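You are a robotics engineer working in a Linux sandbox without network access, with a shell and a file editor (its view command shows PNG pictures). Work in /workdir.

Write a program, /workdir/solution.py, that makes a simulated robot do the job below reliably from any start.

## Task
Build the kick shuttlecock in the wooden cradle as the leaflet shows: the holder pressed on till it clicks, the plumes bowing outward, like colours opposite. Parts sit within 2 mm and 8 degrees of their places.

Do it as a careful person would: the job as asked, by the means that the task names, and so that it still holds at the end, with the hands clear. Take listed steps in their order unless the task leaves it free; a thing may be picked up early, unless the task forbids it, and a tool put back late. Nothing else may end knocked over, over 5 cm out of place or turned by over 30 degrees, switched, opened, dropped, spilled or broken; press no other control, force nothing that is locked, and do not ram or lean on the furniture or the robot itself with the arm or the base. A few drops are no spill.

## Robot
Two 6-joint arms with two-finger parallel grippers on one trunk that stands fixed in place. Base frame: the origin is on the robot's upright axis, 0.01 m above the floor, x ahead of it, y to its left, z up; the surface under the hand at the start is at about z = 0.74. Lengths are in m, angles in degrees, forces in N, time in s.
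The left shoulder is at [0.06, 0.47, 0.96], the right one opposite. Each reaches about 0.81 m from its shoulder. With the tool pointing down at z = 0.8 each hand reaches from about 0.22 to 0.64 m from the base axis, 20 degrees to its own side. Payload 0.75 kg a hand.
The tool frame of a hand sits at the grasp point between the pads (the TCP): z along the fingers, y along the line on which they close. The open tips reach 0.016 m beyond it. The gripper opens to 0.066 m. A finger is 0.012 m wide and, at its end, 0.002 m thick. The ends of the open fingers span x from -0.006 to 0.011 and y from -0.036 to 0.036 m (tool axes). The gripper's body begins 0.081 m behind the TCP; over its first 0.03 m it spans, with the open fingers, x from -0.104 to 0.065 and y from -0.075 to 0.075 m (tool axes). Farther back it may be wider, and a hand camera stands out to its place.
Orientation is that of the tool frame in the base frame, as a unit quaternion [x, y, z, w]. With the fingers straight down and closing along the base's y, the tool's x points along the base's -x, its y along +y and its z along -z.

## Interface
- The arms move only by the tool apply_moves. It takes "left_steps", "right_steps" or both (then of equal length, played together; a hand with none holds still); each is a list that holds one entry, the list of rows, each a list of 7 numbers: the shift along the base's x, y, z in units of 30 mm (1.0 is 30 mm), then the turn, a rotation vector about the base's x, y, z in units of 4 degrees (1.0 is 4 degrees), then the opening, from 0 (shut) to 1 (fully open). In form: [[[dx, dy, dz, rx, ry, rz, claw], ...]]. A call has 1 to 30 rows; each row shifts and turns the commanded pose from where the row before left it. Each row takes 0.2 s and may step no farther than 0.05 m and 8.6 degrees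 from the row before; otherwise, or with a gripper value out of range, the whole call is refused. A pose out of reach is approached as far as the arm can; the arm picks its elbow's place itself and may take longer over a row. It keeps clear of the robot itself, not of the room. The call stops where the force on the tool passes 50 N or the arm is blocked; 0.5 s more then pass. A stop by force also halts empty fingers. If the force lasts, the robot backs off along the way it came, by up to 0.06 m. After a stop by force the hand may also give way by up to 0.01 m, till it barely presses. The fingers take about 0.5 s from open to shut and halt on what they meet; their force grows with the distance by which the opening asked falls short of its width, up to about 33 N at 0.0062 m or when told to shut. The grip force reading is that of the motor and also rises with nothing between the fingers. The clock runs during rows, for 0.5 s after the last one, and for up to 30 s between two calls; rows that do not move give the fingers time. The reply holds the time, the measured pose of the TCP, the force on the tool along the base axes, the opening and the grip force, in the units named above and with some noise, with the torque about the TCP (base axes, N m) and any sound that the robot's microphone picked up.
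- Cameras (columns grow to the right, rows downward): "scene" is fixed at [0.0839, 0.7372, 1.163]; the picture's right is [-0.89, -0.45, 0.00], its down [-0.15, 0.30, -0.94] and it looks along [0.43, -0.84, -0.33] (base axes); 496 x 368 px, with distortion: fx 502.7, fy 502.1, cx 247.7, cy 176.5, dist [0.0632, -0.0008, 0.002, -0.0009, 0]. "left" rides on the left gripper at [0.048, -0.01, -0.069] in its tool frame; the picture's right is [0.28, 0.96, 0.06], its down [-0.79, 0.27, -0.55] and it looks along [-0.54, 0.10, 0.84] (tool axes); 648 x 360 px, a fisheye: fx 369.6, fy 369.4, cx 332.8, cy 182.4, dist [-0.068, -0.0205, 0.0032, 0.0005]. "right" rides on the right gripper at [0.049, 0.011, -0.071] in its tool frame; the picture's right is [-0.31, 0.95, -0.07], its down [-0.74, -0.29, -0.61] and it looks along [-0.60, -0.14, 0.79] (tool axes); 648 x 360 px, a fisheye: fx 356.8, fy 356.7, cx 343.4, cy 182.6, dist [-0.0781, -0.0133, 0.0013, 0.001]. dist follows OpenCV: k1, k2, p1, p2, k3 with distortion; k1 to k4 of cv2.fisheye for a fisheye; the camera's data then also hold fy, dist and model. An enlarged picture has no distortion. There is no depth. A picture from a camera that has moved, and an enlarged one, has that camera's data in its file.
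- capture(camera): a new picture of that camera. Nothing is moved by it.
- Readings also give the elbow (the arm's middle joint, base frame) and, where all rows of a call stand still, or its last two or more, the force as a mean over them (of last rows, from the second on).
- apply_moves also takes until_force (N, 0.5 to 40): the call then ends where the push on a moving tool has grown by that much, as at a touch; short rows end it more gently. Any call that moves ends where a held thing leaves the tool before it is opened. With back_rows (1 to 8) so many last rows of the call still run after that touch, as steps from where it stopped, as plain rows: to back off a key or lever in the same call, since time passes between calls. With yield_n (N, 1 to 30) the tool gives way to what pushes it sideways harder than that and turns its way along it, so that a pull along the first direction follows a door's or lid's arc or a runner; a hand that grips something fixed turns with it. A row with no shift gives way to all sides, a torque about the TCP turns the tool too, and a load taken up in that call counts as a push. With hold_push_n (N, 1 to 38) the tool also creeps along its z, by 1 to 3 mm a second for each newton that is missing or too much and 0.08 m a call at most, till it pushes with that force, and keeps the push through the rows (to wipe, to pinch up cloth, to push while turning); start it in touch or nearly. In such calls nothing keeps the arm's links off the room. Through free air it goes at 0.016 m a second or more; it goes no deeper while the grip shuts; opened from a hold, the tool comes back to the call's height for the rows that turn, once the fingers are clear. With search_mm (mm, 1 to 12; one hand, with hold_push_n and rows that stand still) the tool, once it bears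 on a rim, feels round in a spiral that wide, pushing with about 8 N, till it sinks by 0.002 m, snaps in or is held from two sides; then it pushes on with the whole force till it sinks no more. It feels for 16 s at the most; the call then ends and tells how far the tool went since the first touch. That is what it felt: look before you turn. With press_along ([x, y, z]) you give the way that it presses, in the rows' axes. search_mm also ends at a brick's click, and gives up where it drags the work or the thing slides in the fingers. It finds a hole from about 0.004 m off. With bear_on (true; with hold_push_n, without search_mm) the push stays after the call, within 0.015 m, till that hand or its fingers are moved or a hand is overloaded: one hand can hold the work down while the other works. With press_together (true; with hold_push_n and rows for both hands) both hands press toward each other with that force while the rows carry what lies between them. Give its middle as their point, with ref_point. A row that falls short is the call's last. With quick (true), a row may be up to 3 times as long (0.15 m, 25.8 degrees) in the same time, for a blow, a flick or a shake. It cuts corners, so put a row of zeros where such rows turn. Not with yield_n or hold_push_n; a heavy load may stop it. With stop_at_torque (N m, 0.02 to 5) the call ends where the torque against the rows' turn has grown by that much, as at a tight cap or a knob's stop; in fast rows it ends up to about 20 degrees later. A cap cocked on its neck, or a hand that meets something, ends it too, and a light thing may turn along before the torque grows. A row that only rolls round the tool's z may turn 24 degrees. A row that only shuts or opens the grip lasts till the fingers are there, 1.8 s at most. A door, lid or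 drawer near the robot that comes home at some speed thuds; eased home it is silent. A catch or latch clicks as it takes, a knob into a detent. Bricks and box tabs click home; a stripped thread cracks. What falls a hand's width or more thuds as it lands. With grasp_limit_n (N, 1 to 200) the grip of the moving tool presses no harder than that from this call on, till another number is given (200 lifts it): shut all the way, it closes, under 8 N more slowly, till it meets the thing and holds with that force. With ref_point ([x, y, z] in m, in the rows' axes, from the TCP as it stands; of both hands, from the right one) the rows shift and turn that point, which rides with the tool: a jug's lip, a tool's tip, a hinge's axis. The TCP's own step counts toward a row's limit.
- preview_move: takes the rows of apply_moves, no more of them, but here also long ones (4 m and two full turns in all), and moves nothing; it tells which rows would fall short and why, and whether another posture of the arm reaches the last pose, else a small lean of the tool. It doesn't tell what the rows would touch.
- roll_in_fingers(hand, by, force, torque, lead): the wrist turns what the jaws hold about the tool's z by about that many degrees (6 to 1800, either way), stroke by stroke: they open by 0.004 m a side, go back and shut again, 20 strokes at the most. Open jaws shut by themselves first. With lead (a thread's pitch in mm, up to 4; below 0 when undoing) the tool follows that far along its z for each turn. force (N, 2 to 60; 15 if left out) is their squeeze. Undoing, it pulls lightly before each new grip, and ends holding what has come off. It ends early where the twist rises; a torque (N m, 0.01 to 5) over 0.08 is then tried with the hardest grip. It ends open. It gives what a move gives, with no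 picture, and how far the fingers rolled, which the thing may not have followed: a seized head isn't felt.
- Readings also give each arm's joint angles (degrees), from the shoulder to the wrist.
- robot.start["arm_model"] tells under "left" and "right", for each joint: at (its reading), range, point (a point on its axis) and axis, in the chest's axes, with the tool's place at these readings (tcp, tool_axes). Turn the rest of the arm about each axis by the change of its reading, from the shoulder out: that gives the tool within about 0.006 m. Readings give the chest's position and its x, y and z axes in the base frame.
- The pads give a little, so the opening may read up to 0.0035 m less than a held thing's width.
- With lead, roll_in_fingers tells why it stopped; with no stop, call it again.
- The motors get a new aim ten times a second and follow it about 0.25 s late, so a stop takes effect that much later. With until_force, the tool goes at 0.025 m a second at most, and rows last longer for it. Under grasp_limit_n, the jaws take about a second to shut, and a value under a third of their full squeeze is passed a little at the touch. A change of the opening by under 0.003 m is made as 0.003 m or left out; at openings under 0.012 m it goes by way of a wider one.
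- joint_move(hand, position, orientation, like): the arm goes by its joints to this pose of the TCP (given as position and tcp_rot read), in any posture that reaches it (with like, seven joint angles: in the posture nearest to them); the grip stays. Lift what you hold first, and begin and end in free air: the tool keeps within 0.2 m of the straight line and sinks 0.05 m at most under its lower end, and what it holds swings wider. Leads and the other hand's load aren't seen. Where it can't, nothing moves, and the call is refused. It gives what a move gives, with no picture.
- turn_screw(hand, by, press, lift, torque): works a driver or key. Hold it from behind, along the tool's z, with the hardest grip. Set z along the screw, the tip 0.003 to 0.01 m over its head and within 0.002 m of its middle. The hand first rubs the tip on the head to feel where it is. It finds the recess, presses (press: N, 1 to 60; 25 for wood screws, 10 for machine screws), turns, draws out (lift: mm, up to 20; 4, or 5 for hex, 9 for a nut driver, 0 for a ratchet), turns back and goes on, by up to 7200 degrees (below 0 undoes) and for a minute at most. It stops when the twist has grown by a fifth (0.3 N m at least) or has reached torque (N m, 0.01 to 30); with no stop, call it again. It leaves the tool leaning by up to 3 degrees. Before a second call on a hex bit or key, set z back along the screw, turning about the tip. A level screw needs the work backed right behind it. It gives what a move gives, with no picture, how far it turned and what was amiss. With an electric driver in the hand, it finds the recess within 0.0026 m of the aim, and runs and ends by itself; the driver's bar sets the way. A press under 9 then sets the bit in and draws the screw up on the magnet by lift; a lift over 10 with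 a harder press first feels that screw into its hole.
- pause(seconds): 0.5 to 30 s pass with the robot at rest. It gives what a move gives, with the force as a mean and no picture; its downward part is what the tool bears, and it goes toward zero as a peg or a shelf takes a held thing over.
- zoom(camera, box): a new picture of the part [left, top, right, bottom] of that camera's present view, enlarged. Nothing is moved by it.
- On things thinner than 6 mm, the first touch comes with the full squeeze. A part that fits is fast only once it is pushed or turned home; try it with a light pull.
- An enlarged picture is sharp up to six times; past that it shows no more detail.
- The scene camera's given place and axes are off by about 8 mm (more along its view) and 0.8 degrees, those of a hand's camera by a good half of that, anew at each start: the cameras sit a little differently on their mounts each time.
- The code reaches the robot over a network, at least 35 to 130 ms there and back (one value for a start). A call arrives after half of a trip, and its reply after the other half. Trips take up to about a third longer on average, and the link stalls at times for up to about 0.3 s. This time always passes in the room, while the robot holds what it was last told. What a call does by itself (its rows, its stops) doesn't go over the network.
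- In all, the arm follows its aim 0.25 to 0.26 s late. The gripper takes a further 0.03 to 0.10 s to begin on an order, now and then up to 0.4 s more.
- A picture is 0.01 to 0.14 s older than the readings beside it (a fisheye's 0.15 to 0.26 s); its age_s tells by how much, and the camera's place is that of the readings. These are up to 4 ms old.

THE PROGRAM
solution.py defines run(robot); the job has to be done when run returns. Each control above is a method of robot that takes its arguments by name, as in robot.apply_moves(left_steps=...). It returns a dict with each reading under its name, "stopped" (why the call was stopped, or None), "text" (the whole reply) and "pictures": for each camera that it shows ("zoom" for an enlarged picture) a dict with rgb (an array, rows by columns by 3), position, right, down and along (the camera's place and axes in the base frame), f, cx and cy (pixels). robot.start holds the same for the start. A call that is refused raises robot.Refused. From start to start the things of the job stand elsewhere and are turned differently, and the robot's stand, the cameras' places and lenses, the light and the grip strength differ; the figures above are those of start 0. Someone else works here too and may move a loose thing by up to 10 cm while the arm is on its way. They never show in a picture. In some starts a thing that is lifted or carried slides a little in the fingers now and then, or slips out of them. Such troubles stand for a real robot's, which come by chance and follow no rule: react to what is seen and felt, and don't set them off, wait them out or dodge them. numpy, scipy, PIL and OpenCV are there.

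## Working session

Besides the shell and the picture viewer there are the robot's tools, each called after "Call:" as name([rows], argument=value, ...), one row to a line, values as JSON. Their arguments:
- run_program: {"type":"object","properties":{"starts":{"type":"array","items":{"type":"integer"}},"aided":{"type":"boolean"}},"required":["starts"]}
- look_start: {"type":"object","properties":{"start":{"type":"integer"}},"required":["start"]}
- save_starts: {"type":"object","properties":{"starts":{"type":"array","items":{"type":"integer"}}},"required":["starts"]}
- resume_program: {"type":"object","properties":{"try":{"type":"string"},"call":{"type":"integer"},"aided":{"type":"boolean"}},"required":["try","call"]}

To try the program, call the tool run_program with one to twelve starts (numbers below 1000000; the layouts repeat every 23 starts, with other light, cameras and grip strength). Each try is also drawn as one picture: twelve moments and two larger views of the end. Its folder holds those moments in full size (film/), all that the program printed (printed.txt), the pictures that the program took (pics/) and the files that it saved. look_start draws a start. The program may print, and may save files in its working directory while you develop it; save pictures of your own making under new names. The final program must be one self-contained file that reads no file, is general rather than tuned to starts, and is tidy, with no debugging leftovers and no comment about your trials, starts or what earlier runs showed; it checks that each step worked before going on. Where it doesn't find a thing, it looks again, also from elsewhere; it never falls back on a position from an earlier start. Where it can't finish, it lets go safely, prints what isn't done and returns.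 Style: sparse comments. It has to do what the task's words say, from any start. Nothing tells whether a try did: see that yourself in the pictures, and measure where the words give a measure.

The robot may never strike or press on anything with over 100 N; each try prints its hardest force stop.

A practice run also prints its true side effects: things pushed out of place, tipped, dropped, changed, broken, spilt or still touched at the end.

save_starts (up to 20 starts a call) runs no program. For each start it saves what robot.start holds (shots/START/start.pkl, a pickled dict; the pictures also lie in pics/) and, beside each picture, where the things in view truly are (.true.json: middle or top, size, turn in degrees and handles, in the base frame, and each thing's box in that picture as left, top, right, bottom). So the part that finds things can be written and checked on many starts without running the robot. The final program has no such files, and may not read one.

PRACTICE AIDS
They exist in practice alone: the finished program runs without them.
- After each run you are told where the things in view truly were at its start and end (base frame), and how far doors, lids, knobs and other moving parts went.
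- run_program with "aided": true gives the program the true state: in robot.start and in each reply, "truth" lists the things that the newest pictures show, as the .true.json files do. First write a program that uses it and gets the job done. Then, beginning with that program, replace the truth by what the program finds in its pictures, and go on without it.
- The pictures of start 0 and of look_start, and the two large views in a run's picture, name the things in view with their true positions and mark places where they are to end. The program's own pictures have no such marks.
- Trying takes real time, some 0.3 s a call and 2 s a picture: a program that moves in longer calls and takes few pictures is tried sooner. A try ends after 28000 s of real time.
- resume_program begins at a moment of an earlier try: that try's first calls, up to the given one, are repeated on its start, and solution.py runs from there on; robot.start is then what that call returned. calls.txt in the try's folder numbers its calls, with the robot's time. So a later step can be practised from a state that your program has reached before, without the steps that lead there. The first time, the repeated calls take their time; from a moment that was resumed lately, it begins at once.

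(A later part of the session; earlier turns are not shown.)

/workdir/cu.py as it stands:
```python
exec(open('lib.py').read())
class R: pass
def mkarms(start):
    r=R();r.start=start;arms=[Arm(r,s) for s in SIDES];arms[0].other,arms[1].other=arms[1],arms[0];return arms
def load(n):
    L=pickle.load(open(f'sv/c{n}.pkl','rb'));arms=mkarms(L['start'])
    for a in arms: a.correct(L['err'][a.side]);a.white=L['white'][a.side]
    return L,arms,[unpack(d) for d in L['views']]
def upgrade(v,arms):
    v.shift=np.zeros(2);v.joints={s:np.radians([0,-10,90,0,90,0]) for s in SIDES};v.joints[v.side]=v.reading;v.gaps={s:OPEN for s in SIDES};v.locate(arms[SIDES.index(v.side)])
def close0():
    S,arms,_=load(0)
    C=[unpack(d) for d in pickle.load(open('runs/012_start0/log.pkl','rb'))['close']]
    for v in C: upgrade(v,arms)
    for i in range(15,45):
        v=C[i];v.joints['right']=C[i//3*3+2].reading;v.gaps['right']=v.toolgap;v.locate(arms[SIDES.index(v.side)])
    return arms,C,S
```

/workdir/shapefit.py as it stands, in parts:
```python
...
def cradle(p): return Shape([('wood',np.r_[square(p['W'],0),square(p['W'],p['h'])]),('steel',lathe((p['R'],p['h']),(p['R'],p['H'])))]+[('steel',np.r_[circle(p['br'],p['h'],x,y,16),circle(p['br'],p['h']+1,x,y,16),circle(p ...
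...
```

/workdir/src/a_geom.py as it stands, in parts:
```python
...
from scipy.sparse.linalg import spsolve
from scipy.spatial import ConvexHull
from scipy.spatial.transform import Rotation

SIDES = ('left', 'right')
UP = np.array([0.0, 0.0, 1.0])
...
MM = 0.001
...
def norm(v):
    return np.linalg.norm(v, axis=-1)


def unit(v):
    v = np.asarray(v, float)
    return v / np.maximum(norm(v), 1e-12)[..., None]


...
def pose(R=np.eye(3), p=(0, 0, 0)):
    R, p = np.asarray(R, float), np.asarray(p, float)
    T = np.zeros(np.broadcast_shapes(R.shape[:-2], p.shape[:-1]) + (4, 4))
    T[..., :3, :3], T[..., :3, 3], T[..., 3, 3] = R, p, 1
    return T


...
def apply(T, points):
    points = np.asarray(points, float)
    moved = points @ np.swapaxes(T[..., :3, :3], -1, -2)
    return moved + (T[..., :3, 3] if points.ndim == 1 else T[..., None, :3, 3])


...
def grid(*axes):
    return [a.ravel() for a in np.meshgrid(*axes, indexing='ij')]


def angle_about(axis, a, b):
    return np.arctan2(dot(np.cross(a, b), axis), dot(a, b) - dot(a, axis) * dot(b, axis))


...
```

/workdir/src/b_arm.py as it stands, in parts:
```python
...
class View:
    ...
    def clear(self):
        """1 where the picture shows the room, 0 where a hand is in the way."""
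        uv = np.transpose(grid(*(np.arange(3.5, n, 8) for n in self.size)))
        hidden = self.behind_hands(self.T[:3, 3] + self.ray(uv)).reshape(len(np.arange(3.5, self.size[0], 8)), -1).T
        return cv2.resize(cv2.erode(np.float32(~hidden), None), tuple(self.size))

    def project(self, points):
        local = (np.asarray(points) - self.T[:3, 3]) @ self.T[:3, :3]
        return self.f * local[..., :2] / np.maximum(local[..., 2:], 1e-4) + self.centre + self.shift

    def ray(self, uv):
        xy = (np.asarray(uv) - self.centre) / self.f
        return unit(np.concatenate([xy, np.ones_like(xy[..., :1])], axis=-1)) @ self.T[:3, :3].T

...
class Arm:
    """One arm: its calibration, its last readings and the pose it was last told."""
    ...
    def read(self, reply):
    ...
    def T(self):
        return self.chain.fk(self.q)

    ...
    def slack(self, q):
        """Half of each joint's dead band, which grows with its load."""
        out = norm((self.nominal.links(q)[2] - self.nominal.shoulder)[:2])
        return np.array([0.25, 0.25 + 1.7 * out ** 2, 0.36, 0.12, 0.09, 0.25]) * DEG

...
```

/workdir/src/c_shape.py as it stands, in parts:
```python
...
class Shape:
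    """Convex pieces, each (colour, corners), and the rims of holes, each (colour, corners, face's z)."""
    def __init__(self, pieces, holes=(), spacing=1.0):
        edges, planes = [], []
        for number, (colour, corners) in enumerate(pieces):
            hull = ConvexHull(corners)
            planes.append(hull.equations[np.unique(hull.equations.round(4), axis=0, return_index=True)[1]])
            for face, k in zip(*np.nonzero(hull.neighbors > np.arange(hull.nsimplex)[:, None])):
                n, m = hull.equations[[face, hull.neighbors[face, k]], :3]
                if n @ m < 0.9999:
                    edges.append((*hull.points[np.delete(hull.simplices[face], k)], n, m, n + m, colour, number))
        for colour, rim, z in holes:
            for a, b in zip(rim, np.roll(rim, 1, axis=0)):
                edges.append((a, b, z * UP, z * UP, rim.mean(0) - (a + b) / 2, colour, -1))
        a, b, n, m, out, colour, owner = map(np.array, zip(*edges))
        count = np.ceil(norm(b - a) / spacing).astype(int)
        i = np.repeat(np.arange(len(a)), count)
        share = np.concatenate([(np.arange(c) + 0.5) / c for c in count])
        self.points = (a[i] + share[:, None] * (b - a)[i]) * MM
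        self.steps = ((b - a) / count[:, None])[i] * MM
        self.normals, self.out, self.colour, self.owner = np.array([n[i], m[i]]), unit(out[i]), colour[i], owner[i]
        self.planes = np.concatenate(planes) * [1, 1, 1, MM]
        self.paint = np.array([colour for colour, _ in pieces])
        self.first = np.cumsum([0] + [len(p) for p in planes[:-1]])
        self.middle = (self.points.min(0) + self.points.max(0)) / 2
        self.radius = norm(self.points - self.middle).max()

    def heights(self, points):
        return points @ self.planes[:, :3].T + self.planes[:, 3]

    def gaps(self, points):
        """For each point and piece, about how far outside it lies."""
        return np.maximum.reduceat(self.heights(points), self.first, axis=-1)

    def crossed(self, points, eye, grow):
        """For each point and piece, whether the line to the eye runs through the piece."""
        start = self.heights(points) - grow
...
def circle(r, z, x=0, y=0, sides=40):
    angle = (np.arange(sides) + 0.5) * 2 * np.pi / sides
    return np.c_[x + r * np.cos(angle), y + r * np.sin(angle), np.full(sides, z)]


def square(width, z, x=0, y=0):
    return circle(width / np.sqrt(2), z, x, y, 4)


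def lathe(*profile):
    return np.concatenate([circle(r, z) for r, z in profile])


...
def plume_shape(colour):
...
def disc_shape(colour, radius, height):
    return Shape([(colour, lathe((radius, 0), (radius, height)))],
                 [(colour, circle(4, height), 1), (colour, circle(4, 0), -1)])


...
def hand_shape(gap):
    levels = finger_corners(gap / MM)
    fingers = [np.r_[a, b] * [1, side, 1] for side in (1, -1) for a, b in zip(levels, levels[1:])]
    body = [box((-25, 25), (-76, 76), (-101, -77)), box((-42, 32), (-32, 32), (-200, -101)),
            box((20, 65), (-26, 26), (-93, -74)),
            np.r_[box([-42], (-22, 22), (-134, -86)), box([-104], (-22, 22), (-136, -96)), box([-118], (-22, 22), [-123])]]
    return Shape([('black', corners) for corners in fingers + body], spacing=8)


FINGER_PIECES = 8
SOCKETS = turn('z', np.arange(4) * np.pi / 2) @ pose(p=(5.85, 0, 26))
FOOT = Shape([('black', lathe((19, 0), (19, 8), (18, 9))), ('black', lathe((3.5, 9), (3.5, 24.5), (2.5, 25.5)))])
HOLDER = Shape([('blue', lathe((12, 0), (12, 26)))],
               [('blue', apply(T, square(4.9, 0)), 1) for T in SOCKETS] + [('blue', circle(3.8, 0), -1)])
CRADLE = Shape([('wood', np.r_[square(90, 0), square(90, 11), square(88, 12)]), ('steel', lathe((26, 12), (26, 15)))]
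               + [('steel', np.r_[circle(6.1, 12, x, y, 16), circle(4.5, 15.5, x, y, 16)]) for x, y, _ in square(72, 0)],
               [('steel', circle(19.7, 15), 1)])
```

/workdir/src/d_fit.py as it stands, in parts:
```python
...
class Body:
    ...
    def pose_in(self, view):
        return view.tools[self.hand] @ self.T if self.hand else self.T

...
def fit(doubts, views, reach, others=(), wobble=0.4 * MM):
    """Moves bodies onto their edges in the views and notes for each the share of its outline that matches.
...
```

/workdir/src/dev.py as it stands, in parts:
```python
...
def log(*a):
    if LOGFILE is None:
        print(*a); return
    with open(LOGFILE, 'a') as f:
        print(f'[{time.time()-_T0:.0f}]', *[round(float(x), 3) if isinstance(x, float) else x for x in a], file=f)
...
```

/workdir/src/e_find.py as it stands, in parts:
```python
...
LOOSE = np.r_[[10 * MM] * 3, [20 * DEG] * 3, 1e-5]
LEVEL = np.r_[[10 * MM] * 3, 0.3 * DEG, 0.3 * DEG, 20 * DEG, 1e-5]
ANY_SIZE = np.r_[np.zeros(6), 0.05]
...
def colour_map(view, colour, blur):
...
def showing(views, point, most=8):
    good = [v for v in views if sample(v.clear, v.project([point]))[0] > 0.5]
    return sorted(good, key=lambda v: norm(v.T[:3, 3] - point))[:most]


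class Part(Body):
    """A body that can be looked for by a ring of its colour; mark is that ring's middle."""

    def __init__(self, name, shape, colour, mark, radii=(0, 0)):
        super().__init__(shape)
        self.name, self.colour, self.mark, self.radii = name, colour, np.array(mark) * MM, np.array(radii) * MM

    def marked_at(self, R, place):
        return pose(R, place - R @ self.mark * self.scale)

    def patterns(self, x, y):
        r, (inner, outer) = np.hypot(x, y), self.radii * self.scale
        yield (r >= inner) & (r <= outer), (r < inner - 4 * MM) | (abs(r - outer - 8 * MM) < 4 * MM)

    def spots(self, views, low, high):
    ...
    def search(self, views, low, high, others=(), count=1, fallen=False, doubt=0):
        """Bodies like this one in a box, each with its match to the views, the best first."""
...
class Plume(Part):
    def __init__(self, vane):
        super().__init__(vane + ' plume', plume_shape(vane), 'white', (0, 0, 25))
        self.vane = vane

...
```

```bash
cd /workdir; cat lib.py mont.py; ls v | head -60; ls sv; python - <<'E'
import pickle
L=pickle.load(open('sv/c0.pkl','rb'))
print(L.keys()); print(L['start'].keys())
for t in L['start'].get('truth',[]): print({k:v for k,v in t.items() if k not in ('box',)})
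print(L['start']['arm_model']['left']['range'])
E
```

```text
import glob as _g
for _f in sorted(_g.glob('/workdir/src/[a-z]_*.py'))+['/workdir/src/dev.py']:
    exec(compile(open(_f).read(),_f,'exec'))
LOGFILE=None
from mont import mont
import glob,sys,json
import sys
from PIL import Image, ImageDraw
def mont(files, out, cols=3, w=None, label=True):
    ims=[Image.open(f).convert('RGB') if isinstance(f,str) else Image.fromarray(f) for f in files]
    if w: ims=[i.resize((w,int(i.height*w/i.width)),Image.LANCZOS) for i in ims]
    W=max(i.width for i in ims);H=max(i.height for i in ims)
    rows=(len(ims)+cols-1)//cols
    M=Image.new('RGB',(W*cols,H*rows))
    d=ImageDraw.Draw(M)
    for k,i in enumerate(ims):
        M.paste(i,((k%cols)*W,(k//cols)*H))
        if label:
            t = '/'.join(files[k].split('/')[-3:]).replace('/pics','').replace('.png','') if isinstance(files[k],str) else str(k)
            d.text(((k%cols)*W+3,(k//cols)*H+3),t,fill=(255,255,0))
    M.save(out)
if __name__=='__main__':
    out=sys.argv[1];cols=int(sys.argv[2]);w=int(sys.argv[3]) or None
    mont(sys.argv[4:],out,cols,w)
a.png
b.png
h0.png
h1.png
h10.png
h12.png
h13.png
h14.png
h15.png
h16.png
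h17.png
h18.png
h19.png
h2.png
h3.png
h4.png
h5.png
h6.png
h7.png
h8.png
h9.png
l1
l2
m.png
o0.png
o1.png
o10.png
o12.png
o13.png
o14.png
o15.png
o16.png
o17.png
o18.png
o19.png
o2.png
o3.png
o4.png
o5.png
o6.png
o7.png
o8.png
o9.png
0.pkl
1.pkl
10.pkl
12.pkl
13.pkl
14.pkl
15.pkl
16.pkl
17.pkl
18.pkl
19.pkl
2.pkl
3.pkl
4.pkl
5.pkl
6.pkl
7.pkl
8.pkl
9.pkl
c0.pkl
c1.pkl
c10.pkl
c12.pkl
c13.pkl
c14.pkl
c15.pkl
c16.pkl
c17.pkl
c18.pkl
c19.pkl
c2.pkl
c3.pkl
c4.pkl
c5.pkl
c6.pkl
c7.pkl
c8.pkl
c9.pkl
f0.pkl
f1.pkl
f10.pkl
f12.pkl
f13.pkl
f14.pkl
f15.pkl
f16.pkl
f17.pkl
f18.pkl
f19.pkl
f2.pkl
f3.pkl
f4.pkl
f5.pkl
f6.pkl
f7.pkl
f8.pkl
f9.pkl
dict_keys(['views', 'pts', 'err', 'white', 'start'])
dict_keys(['stopped', 'text', 'time', 'left_position', 'left_tcp_rot', 'left_contact_force', 'left_torque', 'left_finger_gap', 'left_gripper_force', 'left_joint angles', 'left_elbow', 'right_position', 'right_tcp_rot', 'right_contact_force', 'right_torque', 'right_finger_gap', 'right_gripper_force', 'right_joint angles', 'right_elbow', 'chest position', 'chest axes', 'truth', 'pictures', 'arm_model'])
{'name': 'rubber foot', 'centre': [0.358, -0.084, 0.753], 'size': [0.036, 0.036, 0.025], 'yaw': -109.0, 'tilt': 0, 'foot_top_z': [0.74, 0.765]}
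{'name': 'steel washer', 'centre': [0.487, 0.064, 0.758], 'size': [0.027, 0.027, 0.002], 'yaw': -73.0, 'tilt': 0, 'foot_top_z': [0.757, 0.759]}
{'name': 'red disc', 'centre': [0.418, 0.065, 0.759], 'size': [0.035, 0.035, 0.003], 'yaw': 81.0, 'tilt': 0, 'foot_top_z': [0.757, 0.76]}
{'name': 'yellow disc', 'centre': [0.556, 0.064, 0.759], 'size': [0.035, 0.035, 0.003], 'yaw': -72.0, 'tilt': 0, 'foot_top_z': [0.757, 0.76]}
{'name': 'pink plume', 'centre': [0.586, -0.059, 0.743], 'size': [0.045, 0.024, 0.121], 'yaw': 7.0, 'tilt': 76, 'foot_top_z': [0.704, 0.782]}
{'name': 'green plume', 'centre': [0.415, 0.192, 0.743], 'size': [0.045, 0.024, 0.121], 'yaw': 28.0, 'tilt': 76, 'foot_top_z': [0.704, 0.782]}
{'name': 'pink plume', 'centre': [0.646, -0.075, 0.743], 'size': [0.045, 0.024, 0.121], 'yaw': -14.0, 'tilt': 76, 'foot_top_z': [0.704, 0.782]}
{'name': 'green plume', 'centre': [0.669, -0.19, 0.743], 'size': [0.045, 0.024, 0.121], 'yaw': 123.0, 'tilt': 76, 'foot_top_z': [0.704, 0.782]}
{'name': 'feather holder', 'centre': [0.274, -0.198, 0.753], 'size': [0.023, 0.023, 0.025], 'yaw': 111.0, 'tilt': 0, 'foot_top_z': [0.74, 0.765]}
{'name': 'peg board', 'centre': [0.493, 0.065, 0.752], 'size': [0.052, 0.231, 0.023], 'yaw': -90.0, 'tilt': 0, 'foot_top_z': [0.74, 0.763]}
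{'name': 'feather block', 'centre': [0.504, -0.173, 0.751], 'size': [0.058, 0.231, 0.021], 'yaw': -110.0, 'tilt': 0, 'foot_top_z': [0.74, 0.761]}
{'name': 'tension disc', 'centre': [0.533, 0.152, 0.76], 'size': [0.028, 0.028, 0.004], 'yaw': 95.0, 'tilt': 0, 'foot_top_z': [0.758, 0.762]}
{'name': 'tension disc', 'centre': [0.527, 0.215, 0.76], 'size': [0.028, 0.028, 0.004], 'yaw': 95.0, 'tilt': 0, 'foot_top_z': [0.758, 0.762]}
{'name': 'tension buffer', 'centre': [0.602, 0.159, 0.754], 'size': [0.018, 0.018, 0.012], 'yaw': 95.0, 'tilt': 0, 'foot_top_z': [0.748, 0.76]}
{'name': 'brass pillar', 'centre': [0.596, 0.222, 0.762], 'size': [0.016, 0.016, 0.028], 'yaw': 95.0, 'tilt': 0, 'foot_top_z': [0.748, 0.777]}
{'name': 'parts board', 'centre': [0.604, 0.191, 0.753], 'size': [0.124, 0.219, 0.025], 'yaw': -85.0, 'tilt': 0, 'foot_top_z': [0.74, 0.765]}
[[-175.0, 175.0], [-104.0, 70.0], [0.0, 0.0], [2.0, 178.0], [-175.0, 175.0], [-105.0, 126.0], [-175.0, 175.0]]
```

View /workdir/start0/pics/000_scene.png

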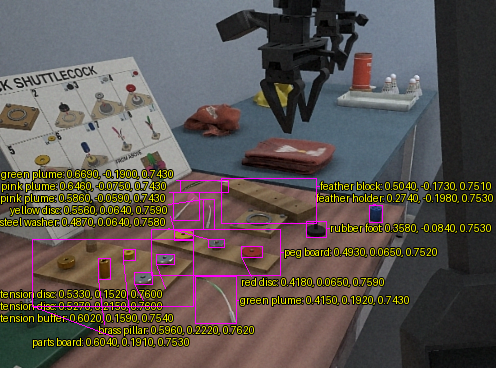

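```bash
cd /workdir; python mont.py v/m.png 3 640 v/o0.png v/o1.png v/o2.png v/o3.png v/o4.png v/o5.png v/o6.png v/o7.png v/o8.png; python mont.py v/a.png 3 640 v/o9.png v/o10.png v/o12.png v/o13.png v/o14.png v/o15.png v/o16.png v/o17.png v/o18.png v/o19.png; python -c "
from PIL import Image;print(Image.open('v/m.png').size,Image.open('v/o0.png').size)"
```

```text
(1920, 1074) (666, 373)
```

View /workdir/v/m.png

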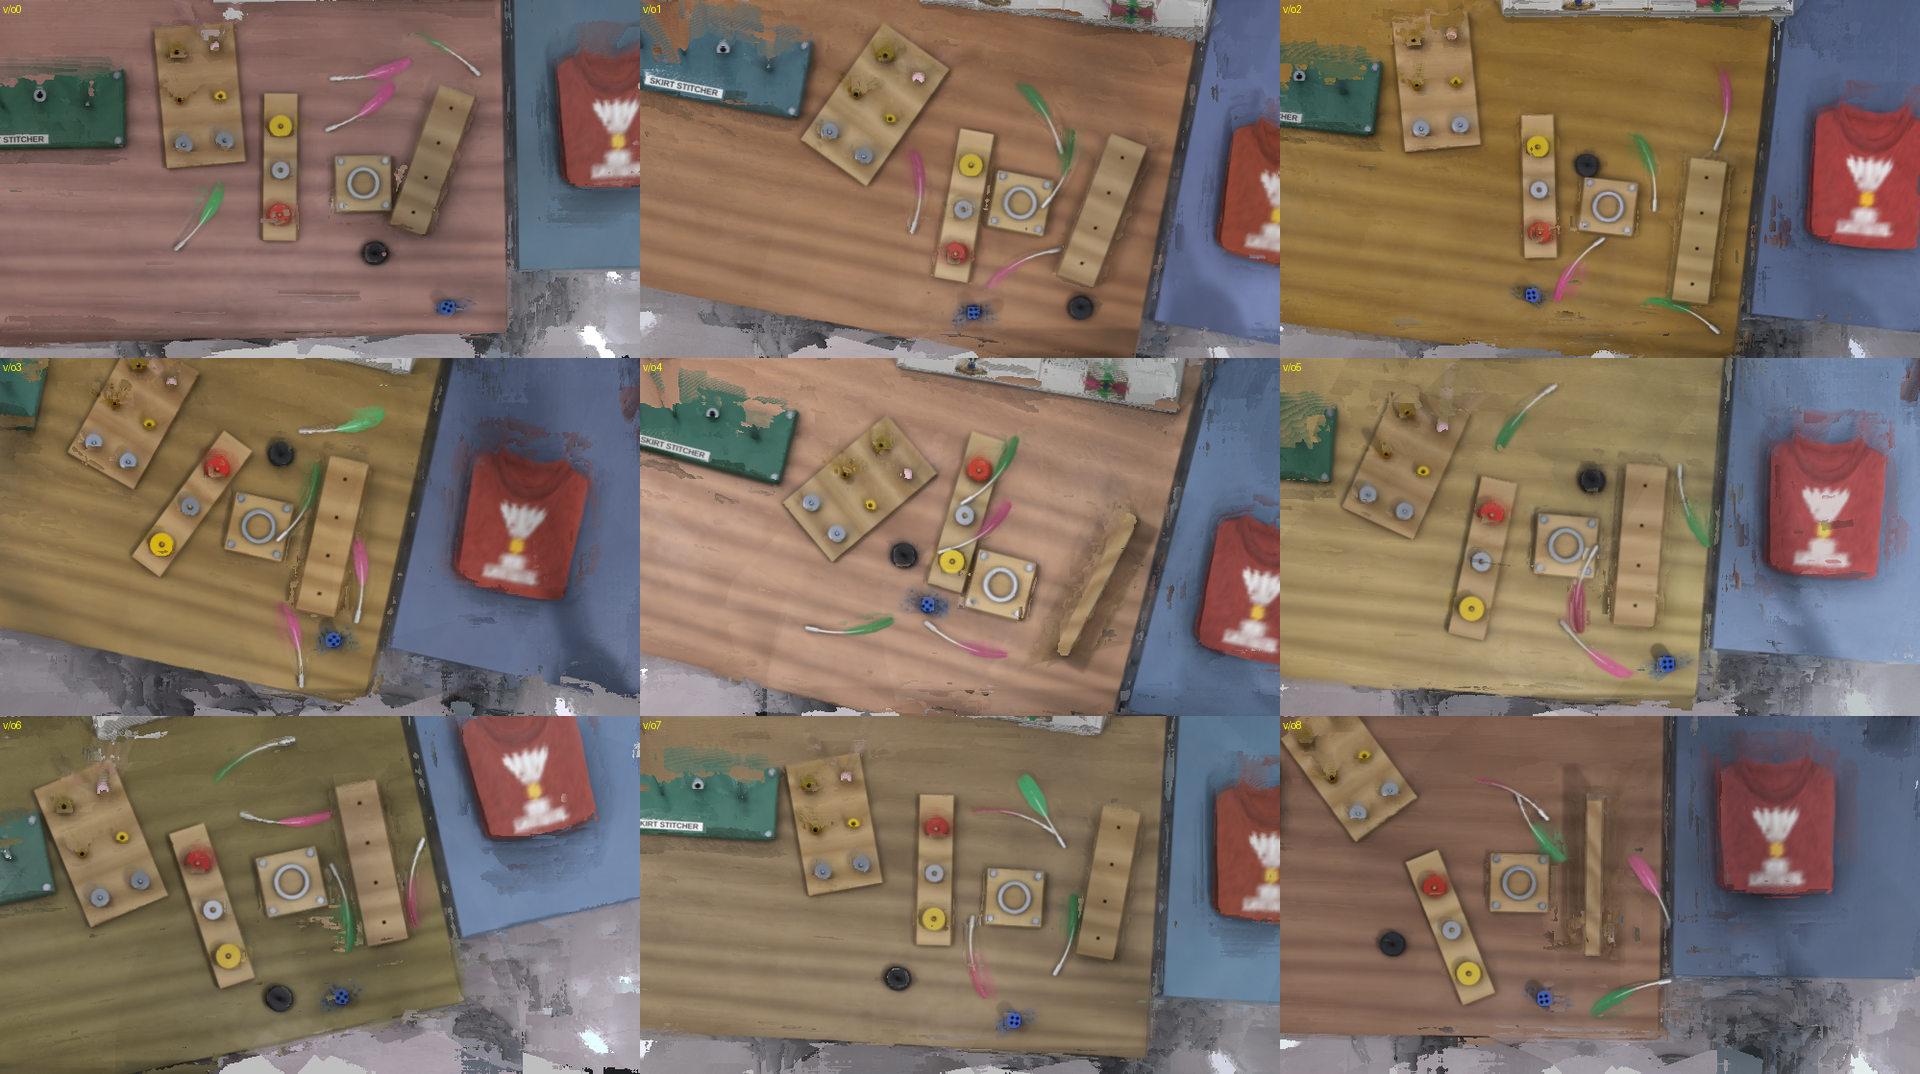

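View /workdir/v/a.png

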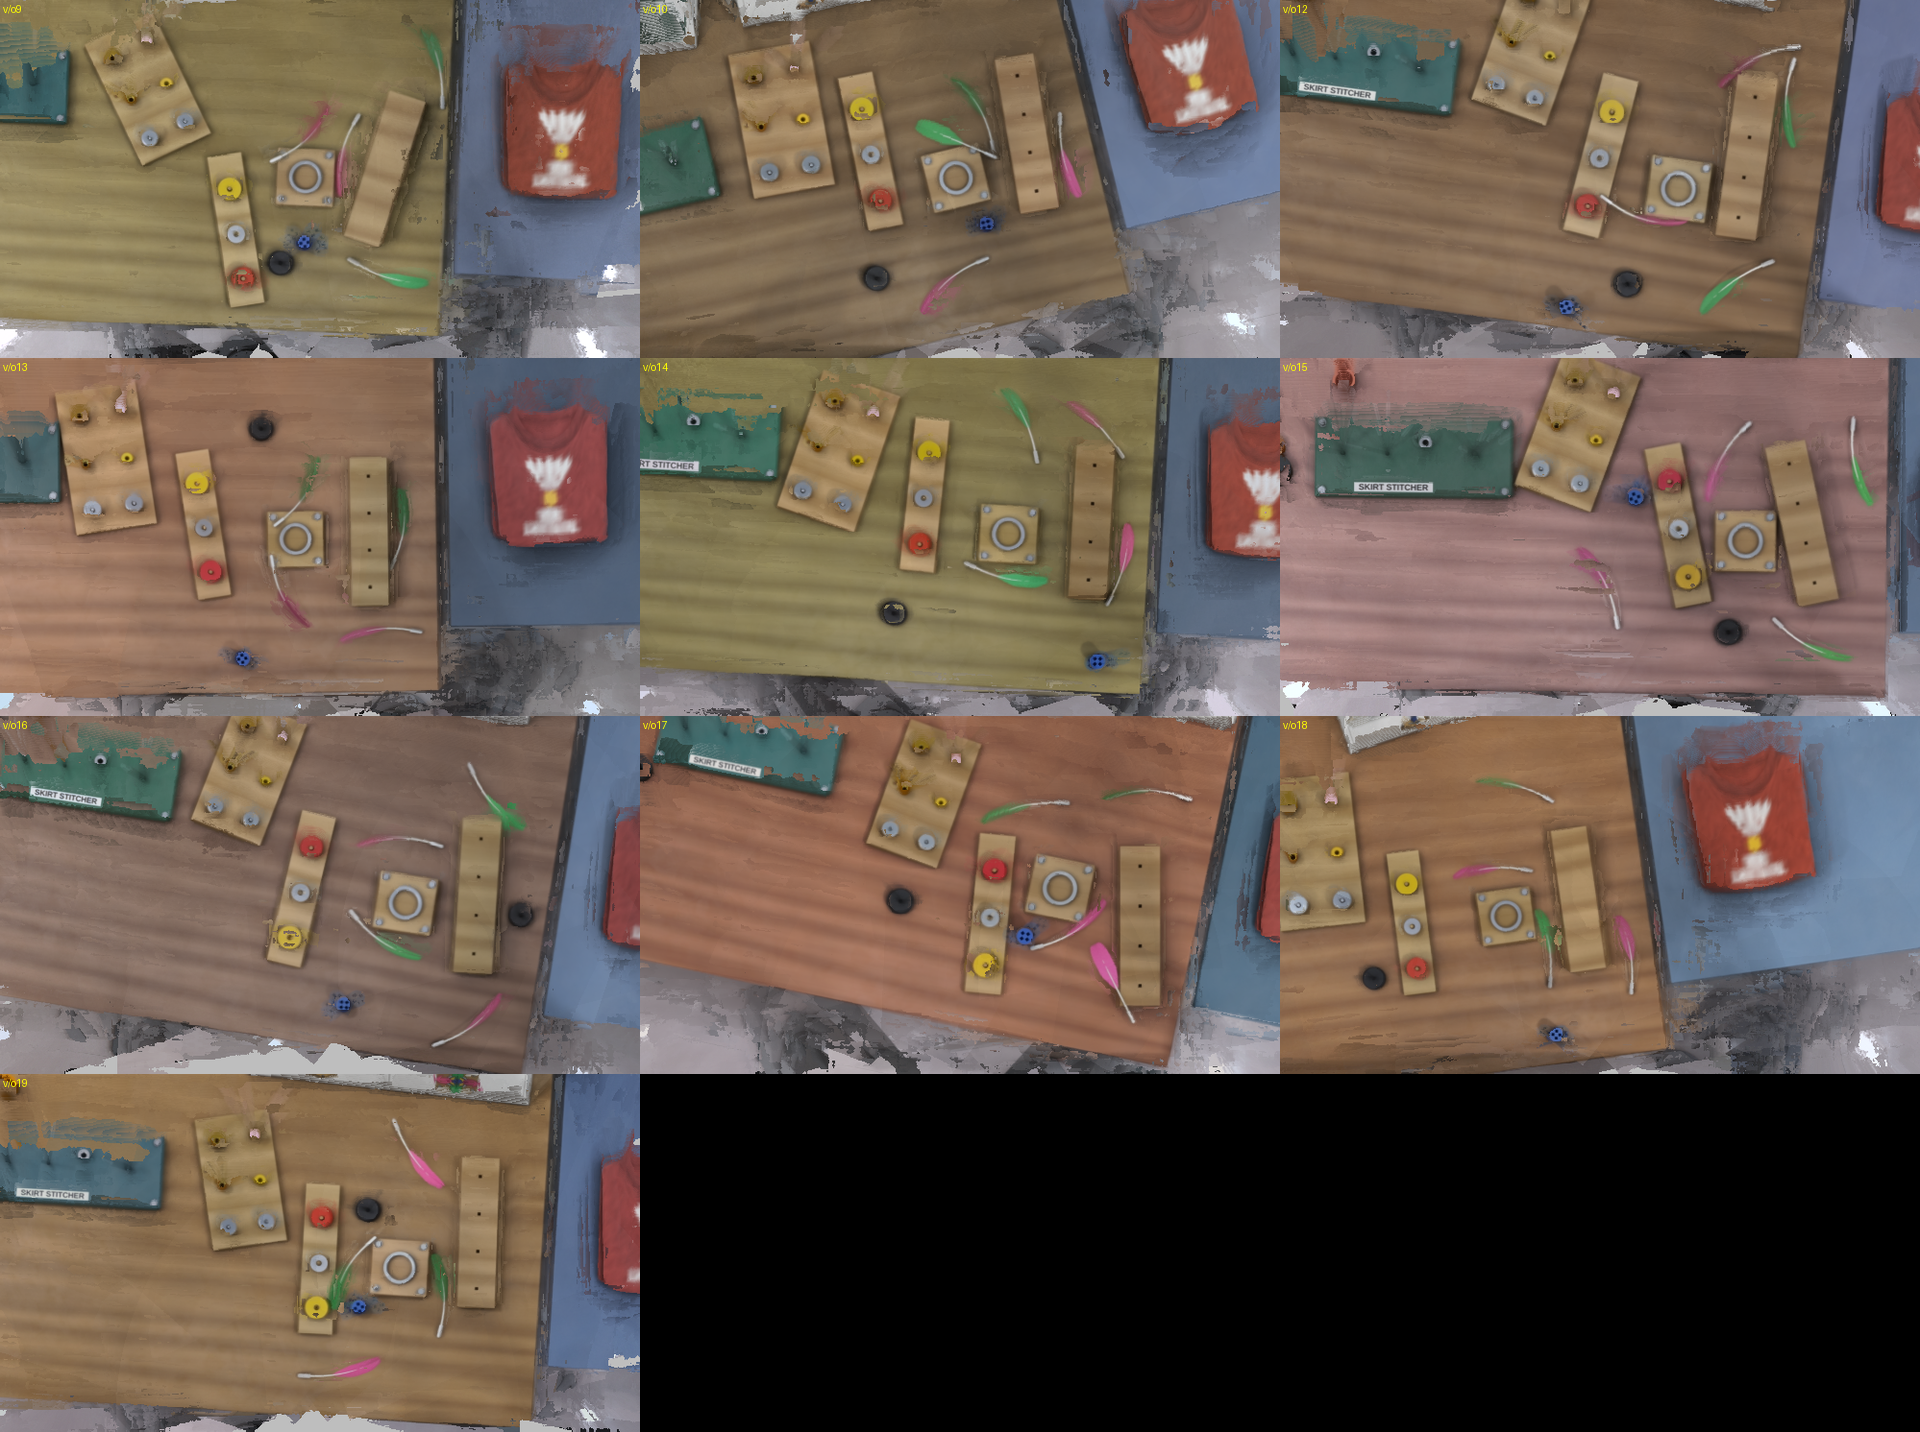

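```bash
cd /workdir; cat t15.py; python - <<'E'
import re
p='src/c_shape.py';s=open(p).read()
s=s.replace("HOLDER = Shape([('blue', lathe((12, 0), (12, 26)))],","HOLDER = Shape([('blue', lathe((11.94, 0), (11.94, 25.9)))],").replace("pose(p=(5.85, 0, 26))","pose(p=(5.85, 0, 25.9))")
s=s.replace("""CRADLE = Shape([('wood', np.r_[square(90, 0), square(90, 11), square(88, 12)]), ('steel', lathe((26, 12), (26, 15)))]
               + [('steel', np.r_[circle(6.1, 12, x, y, 16), circle(4.5, 15.5, x, y, 16)]) for x, y, _ in square(72, 0)],
               [('steel', circle(19.7, 15), 1)])""","""CRADLE = Shape([('wood', np.r_[square(89.3, 0), square(89.3, 11), square(87.3, 12)]), ('steel', lathe((25.8, 12), (25.8, 15)))]
               + [('steel', np.r_[circle(6, 12, x, y, 16), circle(4.5, 15.4, x, y, 16)]) for x, y, _ in square(71.4, 0)],
               [('steel', circle(19.55, 15), 1)])""")
open(p,'w').write(s)
p='src/b_arm.py';s=open(p).read()
s=s.replace("np.array([0.25, 0.25 + 1.7 * out ** 2, 0.36, 0.12, 0.09, 0.25])","np.array([0.28, 0.25 + 1.7 * out ** 2, 0.42, 0.12, 0.09, 0.26])")
open(p,'w').write(s)
E
ls v/l1 v/l2 | head -20; ls shots | head -30; cat runs/024*/calls.txt | head -5
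```

```text
exec(open('cu.py').read())
BIAS,P1,P2=map(float,sys.argv[1].split(','))
for n in sys.argv[2:]:
    L,arms,V=load(n);F=pickle.load(open(f'sv/f{n}.pkl','rb'));t=time.time()
    H=height_map(V,F['red disc'][0][1][2,3]-.019);print(n,time.time()-t)
    cv2.imwrite(f'v/h{n}.png',cv2.applyColorMap(np.uint8(np.clip(H[::-1,::-1]/MM*3.5+20,0,255)),cv2.COLORMAP_TURBO))
v/l1
v/l2
0
1
10
12
13
14
15
16
17
18
19
2
23
24
27
3
31
4
46
47
5
6
7
8
9
1 2.6 s apply_moves
2 5.4 s apply_moves
3 8.0 s apply_moves
4 10.7 s apply_moves
5 11.8 s apply_moves
```

```bash
cd /workdir; python - <<'E'
p='src/a_geom.py';s=open(p).read()
s=s.replace("from scipy.spatial import ConvexHull\n","from scipy.spatial import ConvexHull, cKDTree\n")
s=s.replace('''def angle_about(''','''def thinned(points, cell):
    """The highest of the points in each cell."""
    points = points[np.argsort(-points[:, 2])]
    return points[np.unique(np.floor(points / cell) @ [1e8, 1e4, 1], return_index=True)[1]]


def angle_about(''')
open(p,'w').write(s)
p='src/c_shape.py';s=open(p).read()
s=s.replace('''        self.radius = norm(self.points - self.middle).max()
''','''        self.radius = norm(self.points - self.middle).max()
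        self.pieces, self.spacing = [corners * MM for _, corners in pieces], spacing * MM

    @cached_property
    def skin(self):
        """Points all over the surface."""
        cell = self.spacing + MM
        inner = np.transpose(grid(*map(np.arange, self.points.max(0), self.points.min(0), [-cell] * 3)))
        inner = inner[np.abs(self.gaps(inner).min(1) + cell / 2) < 0.51 * cell]
        return np.r_[thinned(self.points, cell), inner]
''')
s=s.replace("for corners in fingers + body], spacing=8)","for corners in fingers + body], spacing=6)")
open(p,'w').write(s)

p='src/e_find.py';s=open(p).read()
s=s.replace('''    """A body that can be looked for by a ring of its colour; mark is that ring's middle."""

    def __init__(self, name, shape, colour, mark, radii=(0, 0)):
        super().__init__(shape)
        self.name, self.colour, self.mark, self.radii = name, colour, np.array(mark) * MM, np.array(radii) * MM
''','''    """A body that is looked for by a ring of its colour; grips are the (height, width) where it can be pinched."""

    def __init__(self, name, shape, colour, ring_height, ring_radii, grips=()):
        super().__init__(shape)
        self.name, self.colour, self.grips, self.seated = name, colour, grips, False
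        self.mark, self.radii = ring_height * MM * UP, np.array(ring_radii) * MM
''')
s=s.replace("plume_shape(vane), 'white', (0, 0, 25))","plume_shape(vane), 'white', 25, (0, 0), [(27, 2.8), (47, 2.3)])")
open(p,'w').write(s)
E
cat > src/f_room.py <<'E'


# ---------------------------------------------------------------- the room

CELL = 1.5 * MM
AREA = np.array([(0.2, -0.5), (0.76, 0.5)])


def table_level(marks):
    z = marks[np.all((marks[:, :2] > AREA[0]) & (marks[:, :2] < AREA[1]), axis=1), 2]
    company = (np.abs(z[:, None] - z) < 2 * MM).sum(1)
    lowest = z[company > 0.4 * company.max()].min()
    return np.median(z[np.abs(z - lowest) < 5 * MM])


def mismatch(views, images, z):
    """For each cell of the work area, how much the views disagree if it is at this height."""
    size = tuple(np.ceil((AREA[1] - AREA[0]) / CELL).astype(int))
    total, squares, count = np.zeros(size + (9,), np.float32), np.zeros(size, np.float32), np.zeros(size, np.float32)
    for view, image in zip(views, images):
        lens = np.array([[view.f, 0, view.centre[0]], [0, view.f, view.centre[1]], [0, 0, 1]])
        plane = np.c_[[0, CELL, 0], [CELL, 0, 0], np.r_[AREA[0], z] - view.T[:3, 3]]
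        flat = cv2.warpPerspective(image, lens @ view.T[:3, :3].T @ plane, size[::-1], flags=cv2.INTER_LINEAR | cv2.WARP_INVERSE_MAP)
        seen = cv2.erode(np.uint8(flat[..., 3] > 0.99), None)
        x, y, w, h = cv2.boundingRect(seen)
        if min(w, h) > 2:
            part = np.s_[y:y + h, x:x + w]
            colour = np.ascontiguousarray(flat[part][..., :3])
            slope = np.dstack([cv2.Sobel(colour, -1, 1, 0), cv2.Sobel(colour, -1, 0, 1)])
            slope /= np.sqrt(np.einsum('ijk,ijk->ij', slope, slope) + 0.05)[..., None]
            looks = np.dstack([slope, cv2.transform(colour, 4 * np.eye(3) - 1.1)]) * seen[part][..., None]
            total[part] += looks
            squares[part] += np.einsum('ijk,ijk->ij', looks, looks)
            count[part] += seen[part]
    common = np.einsum('ijk,ijk->ij', total, total) / np.maximum(count, 1)
    return np.where(count < 3, np.nan, np.sqrt(np.abs(squares - common) / np.maximum(count - 1, 1)))


def height_map(views, table, parts):
    """Heights over the table of all but the parts, by a plane sweep with semi-global smoothing."""
    images = []
    for view in views:
        rays = view.ray(np.transpose(np.indices(view.size)))
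        covered = np.zeros(view.clear.shape, np.uint8)
        for part in parts:
            for corners in part.shape.pieces:
                outline = np.int32(view.project(apply(part.pose_in(view), part.scale * corners)).clip(-9999, 9999))
                cv2.fillConvexPoly(covered, cv2.convexHull(outline), 1)
        usable = view.clear * (1 - cv2.dilate(covered, None)) * (-rays[..., 2] > (view.T[2, 3] - table) / 0.6)
        images.append(np.dstack([np.log(view.image + 0.05), usable]))
    heights = np.arange(0, 90, 2.5) * MM
    cost = np.minimum([mismatch(views, images, table + h) for h in heights], 0.9)
    cost = np.where(np.isnan(cost), np.nan_to_num(cost[0], nan=0.3), cost)
    cost[0] -= 0.04
    total = np.zeros_like(cost)
    for axis in (1, 2):
        for way in (1, -1):
            run = np.zeros_like(cost.take(0, axis))
            for line, out in zip(np.moveaxis(cost, axis, 0)[::way], np.moveaxis(total, axis, 0)[::way]):
                run = run - run.min(0)
                run = line + np.minimum(np.minimum(run, 1.5), ndimage.minimum_filter1d(run, 3, axis=0) + 0.3)
                out += run
    return ndimage.grey_opening(ndimage.median_filter(heights[total.argmin(0)], 3), 3)


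def room_points(heights, table, marks):
    """Points on the tops and walls of a height map, and columns under the marks on tall things."""
    foot = ndimage.minimum_filter(heights, 3)
    levels = np.arange(5, 90, 2.5)[:, None, None] * MM
    k, i, j = np.nonzero((levels < heights + MM) & (levels > foot - MM))
    low = np.c_[AREA[0] + CELL * np.c_[i, j], table + levels.ravel()[k]]
    tall = marks[marks[:, 2] > table + 0.07]
    tall = tall[(norm(tall[:, None] - tall) < 0.04).sum(1) > 3]
    columns = [(x, y, z) for x, y, top in tall for z in np.arange(top + 0.02, table, -0.01)]
    return thinned(np.r_[low, np.reshape(columns, (-1, 3))], 2 * MM)
E
cat > src/h_job.py <<'E'


# ---------------------------------------------------------------- the job

class Bench:
    """The arms, the parts and the room round them."""

    def __init__(self, robot):
        self.arms = {side: Arm(robot, side) for side in SIDES}
        self.arms['left'].other, self.arms['right'].other = self.arms['right'], self.arms['left']
        self.cradle = Part('cradle', CRADLE, 'steel', 15, (20, 26))
        self.foot = Part('rubber foot', FOOT, 'black', 7, (0, 17), [(18.5, 7), (4.5, 38)])
        self.washer = Part('steel washer', disc_shape('steel', 13.76, 2), 'steel', 2, (4, 13), [(1, 27.5)])
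        self.red = Part('red disc', disc_shape('red', 17.65, 3), 'red', 3, (4, 17), [(1.5, 35.3)])
        self.yellow = Part('yellow disc', disc_shape('yellow', 17.65, 3), 'yellow', 3, (4, 17), [(1.5, 35.3)])
        self.holder = Part('feather holder', HOLDER, 'blue', 14, (0, 11), [(18, 23.9)])
        self.plumes = [Plume(vane) for vane in ('pink', 'pink', 'green', 'green')]
        self.parts = [self.cradle, self.foot, self.holder, self.red, self.yellow, *self.plumes, self.washer]
        self.decoys, self.marks, self.table, self.room = [], None, None, np.zeros((0, 3))

    def recognise(self, views):
        """Looks in these views for each part whose place is not known."""
        first = self.cradle.T is None
        low, high = np.r_[AREA[0], self.table], np.r_[AREA[1], self.table + 0.045]
        for part in self.parts:
            if part.T is not None:
                continue
            twins = [p for p in self.parts if p.name == part.name and p.T is None]
            known = [p for p in self.parts if p.T is not None] + self.decoys
            lookalikes = part is self.washer and first
            found = part.search(views, low, high, known, len(twins) + 2 * lookalikes, doubt=ANY_SIZE * first)
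            log(part.name, [(round(b.match, 2), round(b.scale, 3)) for b in found[:4]])  # dev
            found = [b for b in found if b.match > 0.4]
            if lookalikes and self.red.T is not None and self.yellow.T is not None:
                a, b = self.red.T[:3, 3], self.yellow.T[:3, 3]
                found.sort(key=lambda body: norm(np.cross(body.T[:3, 3] - a, unit(b - a))) - 0.05 * body.match)
                self.decoys = found[1:]
            for twin, body in zip(twins, found):
                twin.T, twin.scale, twin.match = body.T, body.scale, body.match
        if first:
            known = [p for p in self.parts if p.T is not None]
            scale = np.median([p.scale for p in known])
            log('scales', np.array([p.scale for p in known]) * 100, scale)  # dev
            for part in self.parts:
                part.scale = scale
            for part in known:
                fit({part: LEVEL if part.T[2, 2] > 0.999 else LOOSE}, showing(views, part.T[:3, 3]), 2 * MM, known)
E
cat > t17.py <<'E'
exec(open('cu.py').read())
LOGFILE='/tmp/t17.log'
for n in sys.argv[1:]:
    L,arms,V=load(n);t=time.time();log('====',n)
    b=Bench(arms[0].robot);b.marks=L['pts'];b.table=table_level(L['pts']);b.recognise(V)
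    K=[p for p in b.parts if p.T is not None];t1=time.time()
    H=height_map(V,b.table,K);b.room=room_points(H,b.table,b.marks)
    print(n,f'{t1-t:.0f} {time.time()-t1:.0f}s',len(b.room),f'{b.cradle.scale:.3f}','z',np.array([p.T[2,3]-b.table for p in K]).round(4)/MM,[round(p.match*100) for p in K],flush=True)
    pickle.dump(dict(T=[p.T for p in b.parts],scale=b.cradle.scale,decoys=[d.T for d in b.decoys],table=b.table,room=b.room,H=H,marks=b.marks,err=L['err'],white=L['white'],start={k:v for k,v in L['start'].items()}),open(f'sv/w{n}.pkl','wb'))
    im=cv2.applyColorMap(np.uint8(np.clip(H/MM*3.5+20,0,255)),cv2.COLORMAP_TURBO)
    for p in K:
        ij=((apply(p.T,p.shape.skin*p.scale)[:,:2]-AREA[0])/CELL).round().astype(int).clip(0,np.array(H.shape)-1);im[ij[:,0],ij[:,1]]=255
    cv2.imwrite(f'v/h{n}.png',im[::-1,::-1]);colour_map.cache_clear()
E
export OMP_NUM_THREADS=1; rm -f /tmp/t17.log; (python t17.py 0 1 2 3 4 5 6 7 8 9 > /tmp/a.txt 2>&1 & python t17.py 10 12 13 14 15 16 17 18 19 > /tmp/b.txt 2>&1; wait); cat /tmp/a.txt /tmp/b.txt
```

```text
0 22 7s 85474 0.959 z [-7.1 -6.7 -7.1 10.   9.4 -5.4 -5.1 -5.1 -5.   9.8] [80, 81, 74, 83, 86, 85, 83, 81, 53, 87]
1 27 7s 116753 0.981 z [-14.6 -13.6 -14.7   2.5   2.4 -12.3 -12.5  -0.  -12.3   2.5] [68, 83, 69, 73, 87, 71, 72, 71, 67, 86]
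2 18 7s 121245 0.928 z [-11.3 -11.  -11.5   5.6   4.6  -8.9  -8.7  -7.9  -8.7   4.9] [70, 79, 72, 74, 87, 73, 73, 79, 70, 87]
3 17 7s 109794 1.020 z [-4.9 -3.5 -6.  14.1 13.6 -3.5 -3.1 -1.4 10.3 13.8] [73, 84, 80, 87, 88, 80, 76, 85, 73, 87]
4 21 8s 133186 1.028 z [-14.2 -14.1 -14.9   3.7   3.6  -3.8 -11.6 -12.3  -3.7   3.3] [70, 83, 79, 81, 75, 74, 71, 75, 74, 85]
5 21 8s 120888 1.046 z [ 0.8  1.1  0.9 18.7 18.9  3.9 16.4  2.7  4.2 18.7] [67, 80, 72, 87, 87, 77, 74, 75, 73, 87]
6 29 8s 98997 1.056 z [-4.3 -4.4 -5.4 13.8 13.6 -2.3 -1.7 -2.4 -1.7 13.8] [76, 84, 77, 87, 82, 84, 58, 76, 55, 87]
7 26 9s 83837 0.978 z [-7.3 -7.1 -7.8 10.2  9.9 -4.9 -4.1 -5.6 -4.9 10. ] [72, 82, 77, 80, 76, 53, 41, 80, 75, 87]
8 26 8s 96751 1.004 z [ -6.2  -5.9  -6.   11.7  12.  -22.6  -3.8  -4.   -7.8  11.6] [80, 83, 71, 88, 86, 63, 44, 84, 80, 87]
9 25 8s 106170 0.991 z [-7.8 -6.5 -7.8 10.6  9.3 -6.1 11.3 -4.4 -6.   9.9] [74, 82, 79, 71, 84, 68, 67, 80, 82, 86]
10 35 7s 229579 1.016 z [-17.2 -16.4 -32.2 -26.9   5.6 -15.2] [85, 88, 73, 82, 47, 84]
12 22 7s 92154 1.055 z [-15.2 -14.2 -15.4   3.4   3.6 -12.7  -4.3 -12.4 -12.3   3.3] [73, 85, 74, 83, 87, 64, 47, 84, 80, 86]
13 17 7s 97883 0.963 z [-6.7 -5.8 -8.1  9.9 10.6 -4.8 12.   7.9 -4.7 10.4] [77, 84, 71, 85, 88, 77, 72, 71, 62, 87]
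14 21 7s 91282 0.995 z [-7.3 -6.4 -7.8 10.9 11.  -5.5 -5.2 -4.6 -4.7 10.7] [73, 82, 73, 83, 88, 65, 66, 83, 77, 87]
15 31 8s 138017 1.056 z [-16.6 -16.4 -16.6   2.5   2.1 -13.  -13.4 -13.5 -14.6   2.4] [76, 80, 79, 84, 80, 74, 72, 82, 78, 87]
16 38 8s 102627 1.000 z [-14.9 -14.2 -17.1   3.7   2.1 -14.4 -10.9 -10.    2.5] [71, 71, 74, 84, 72, 73, 48, 78, 85]
17 28 8s 124249 1.036 z [-14.7 -14.7 -15.7   4.1   2.7   3.1 -13.3 -11.4 -10.3   3.1] [73, 83, 74, 87, 86, 82, 79, 51, 56, 86]
18 46 8s 194525 0.921 z [-34.9 -17.7 -18.6 -18.6 -34.2 -29.8 -33.4 -12.6] [83, 32, 85, 88, 74, 53, 75, 25]
19 34 7s 132337 0.978 z [-15.4 -14.6 -15.6   2.6   2.5 -12.8 -12.8  -1.    2.2] [69, 83, 80, 82, 78, 85, 79, 76, 87]
```

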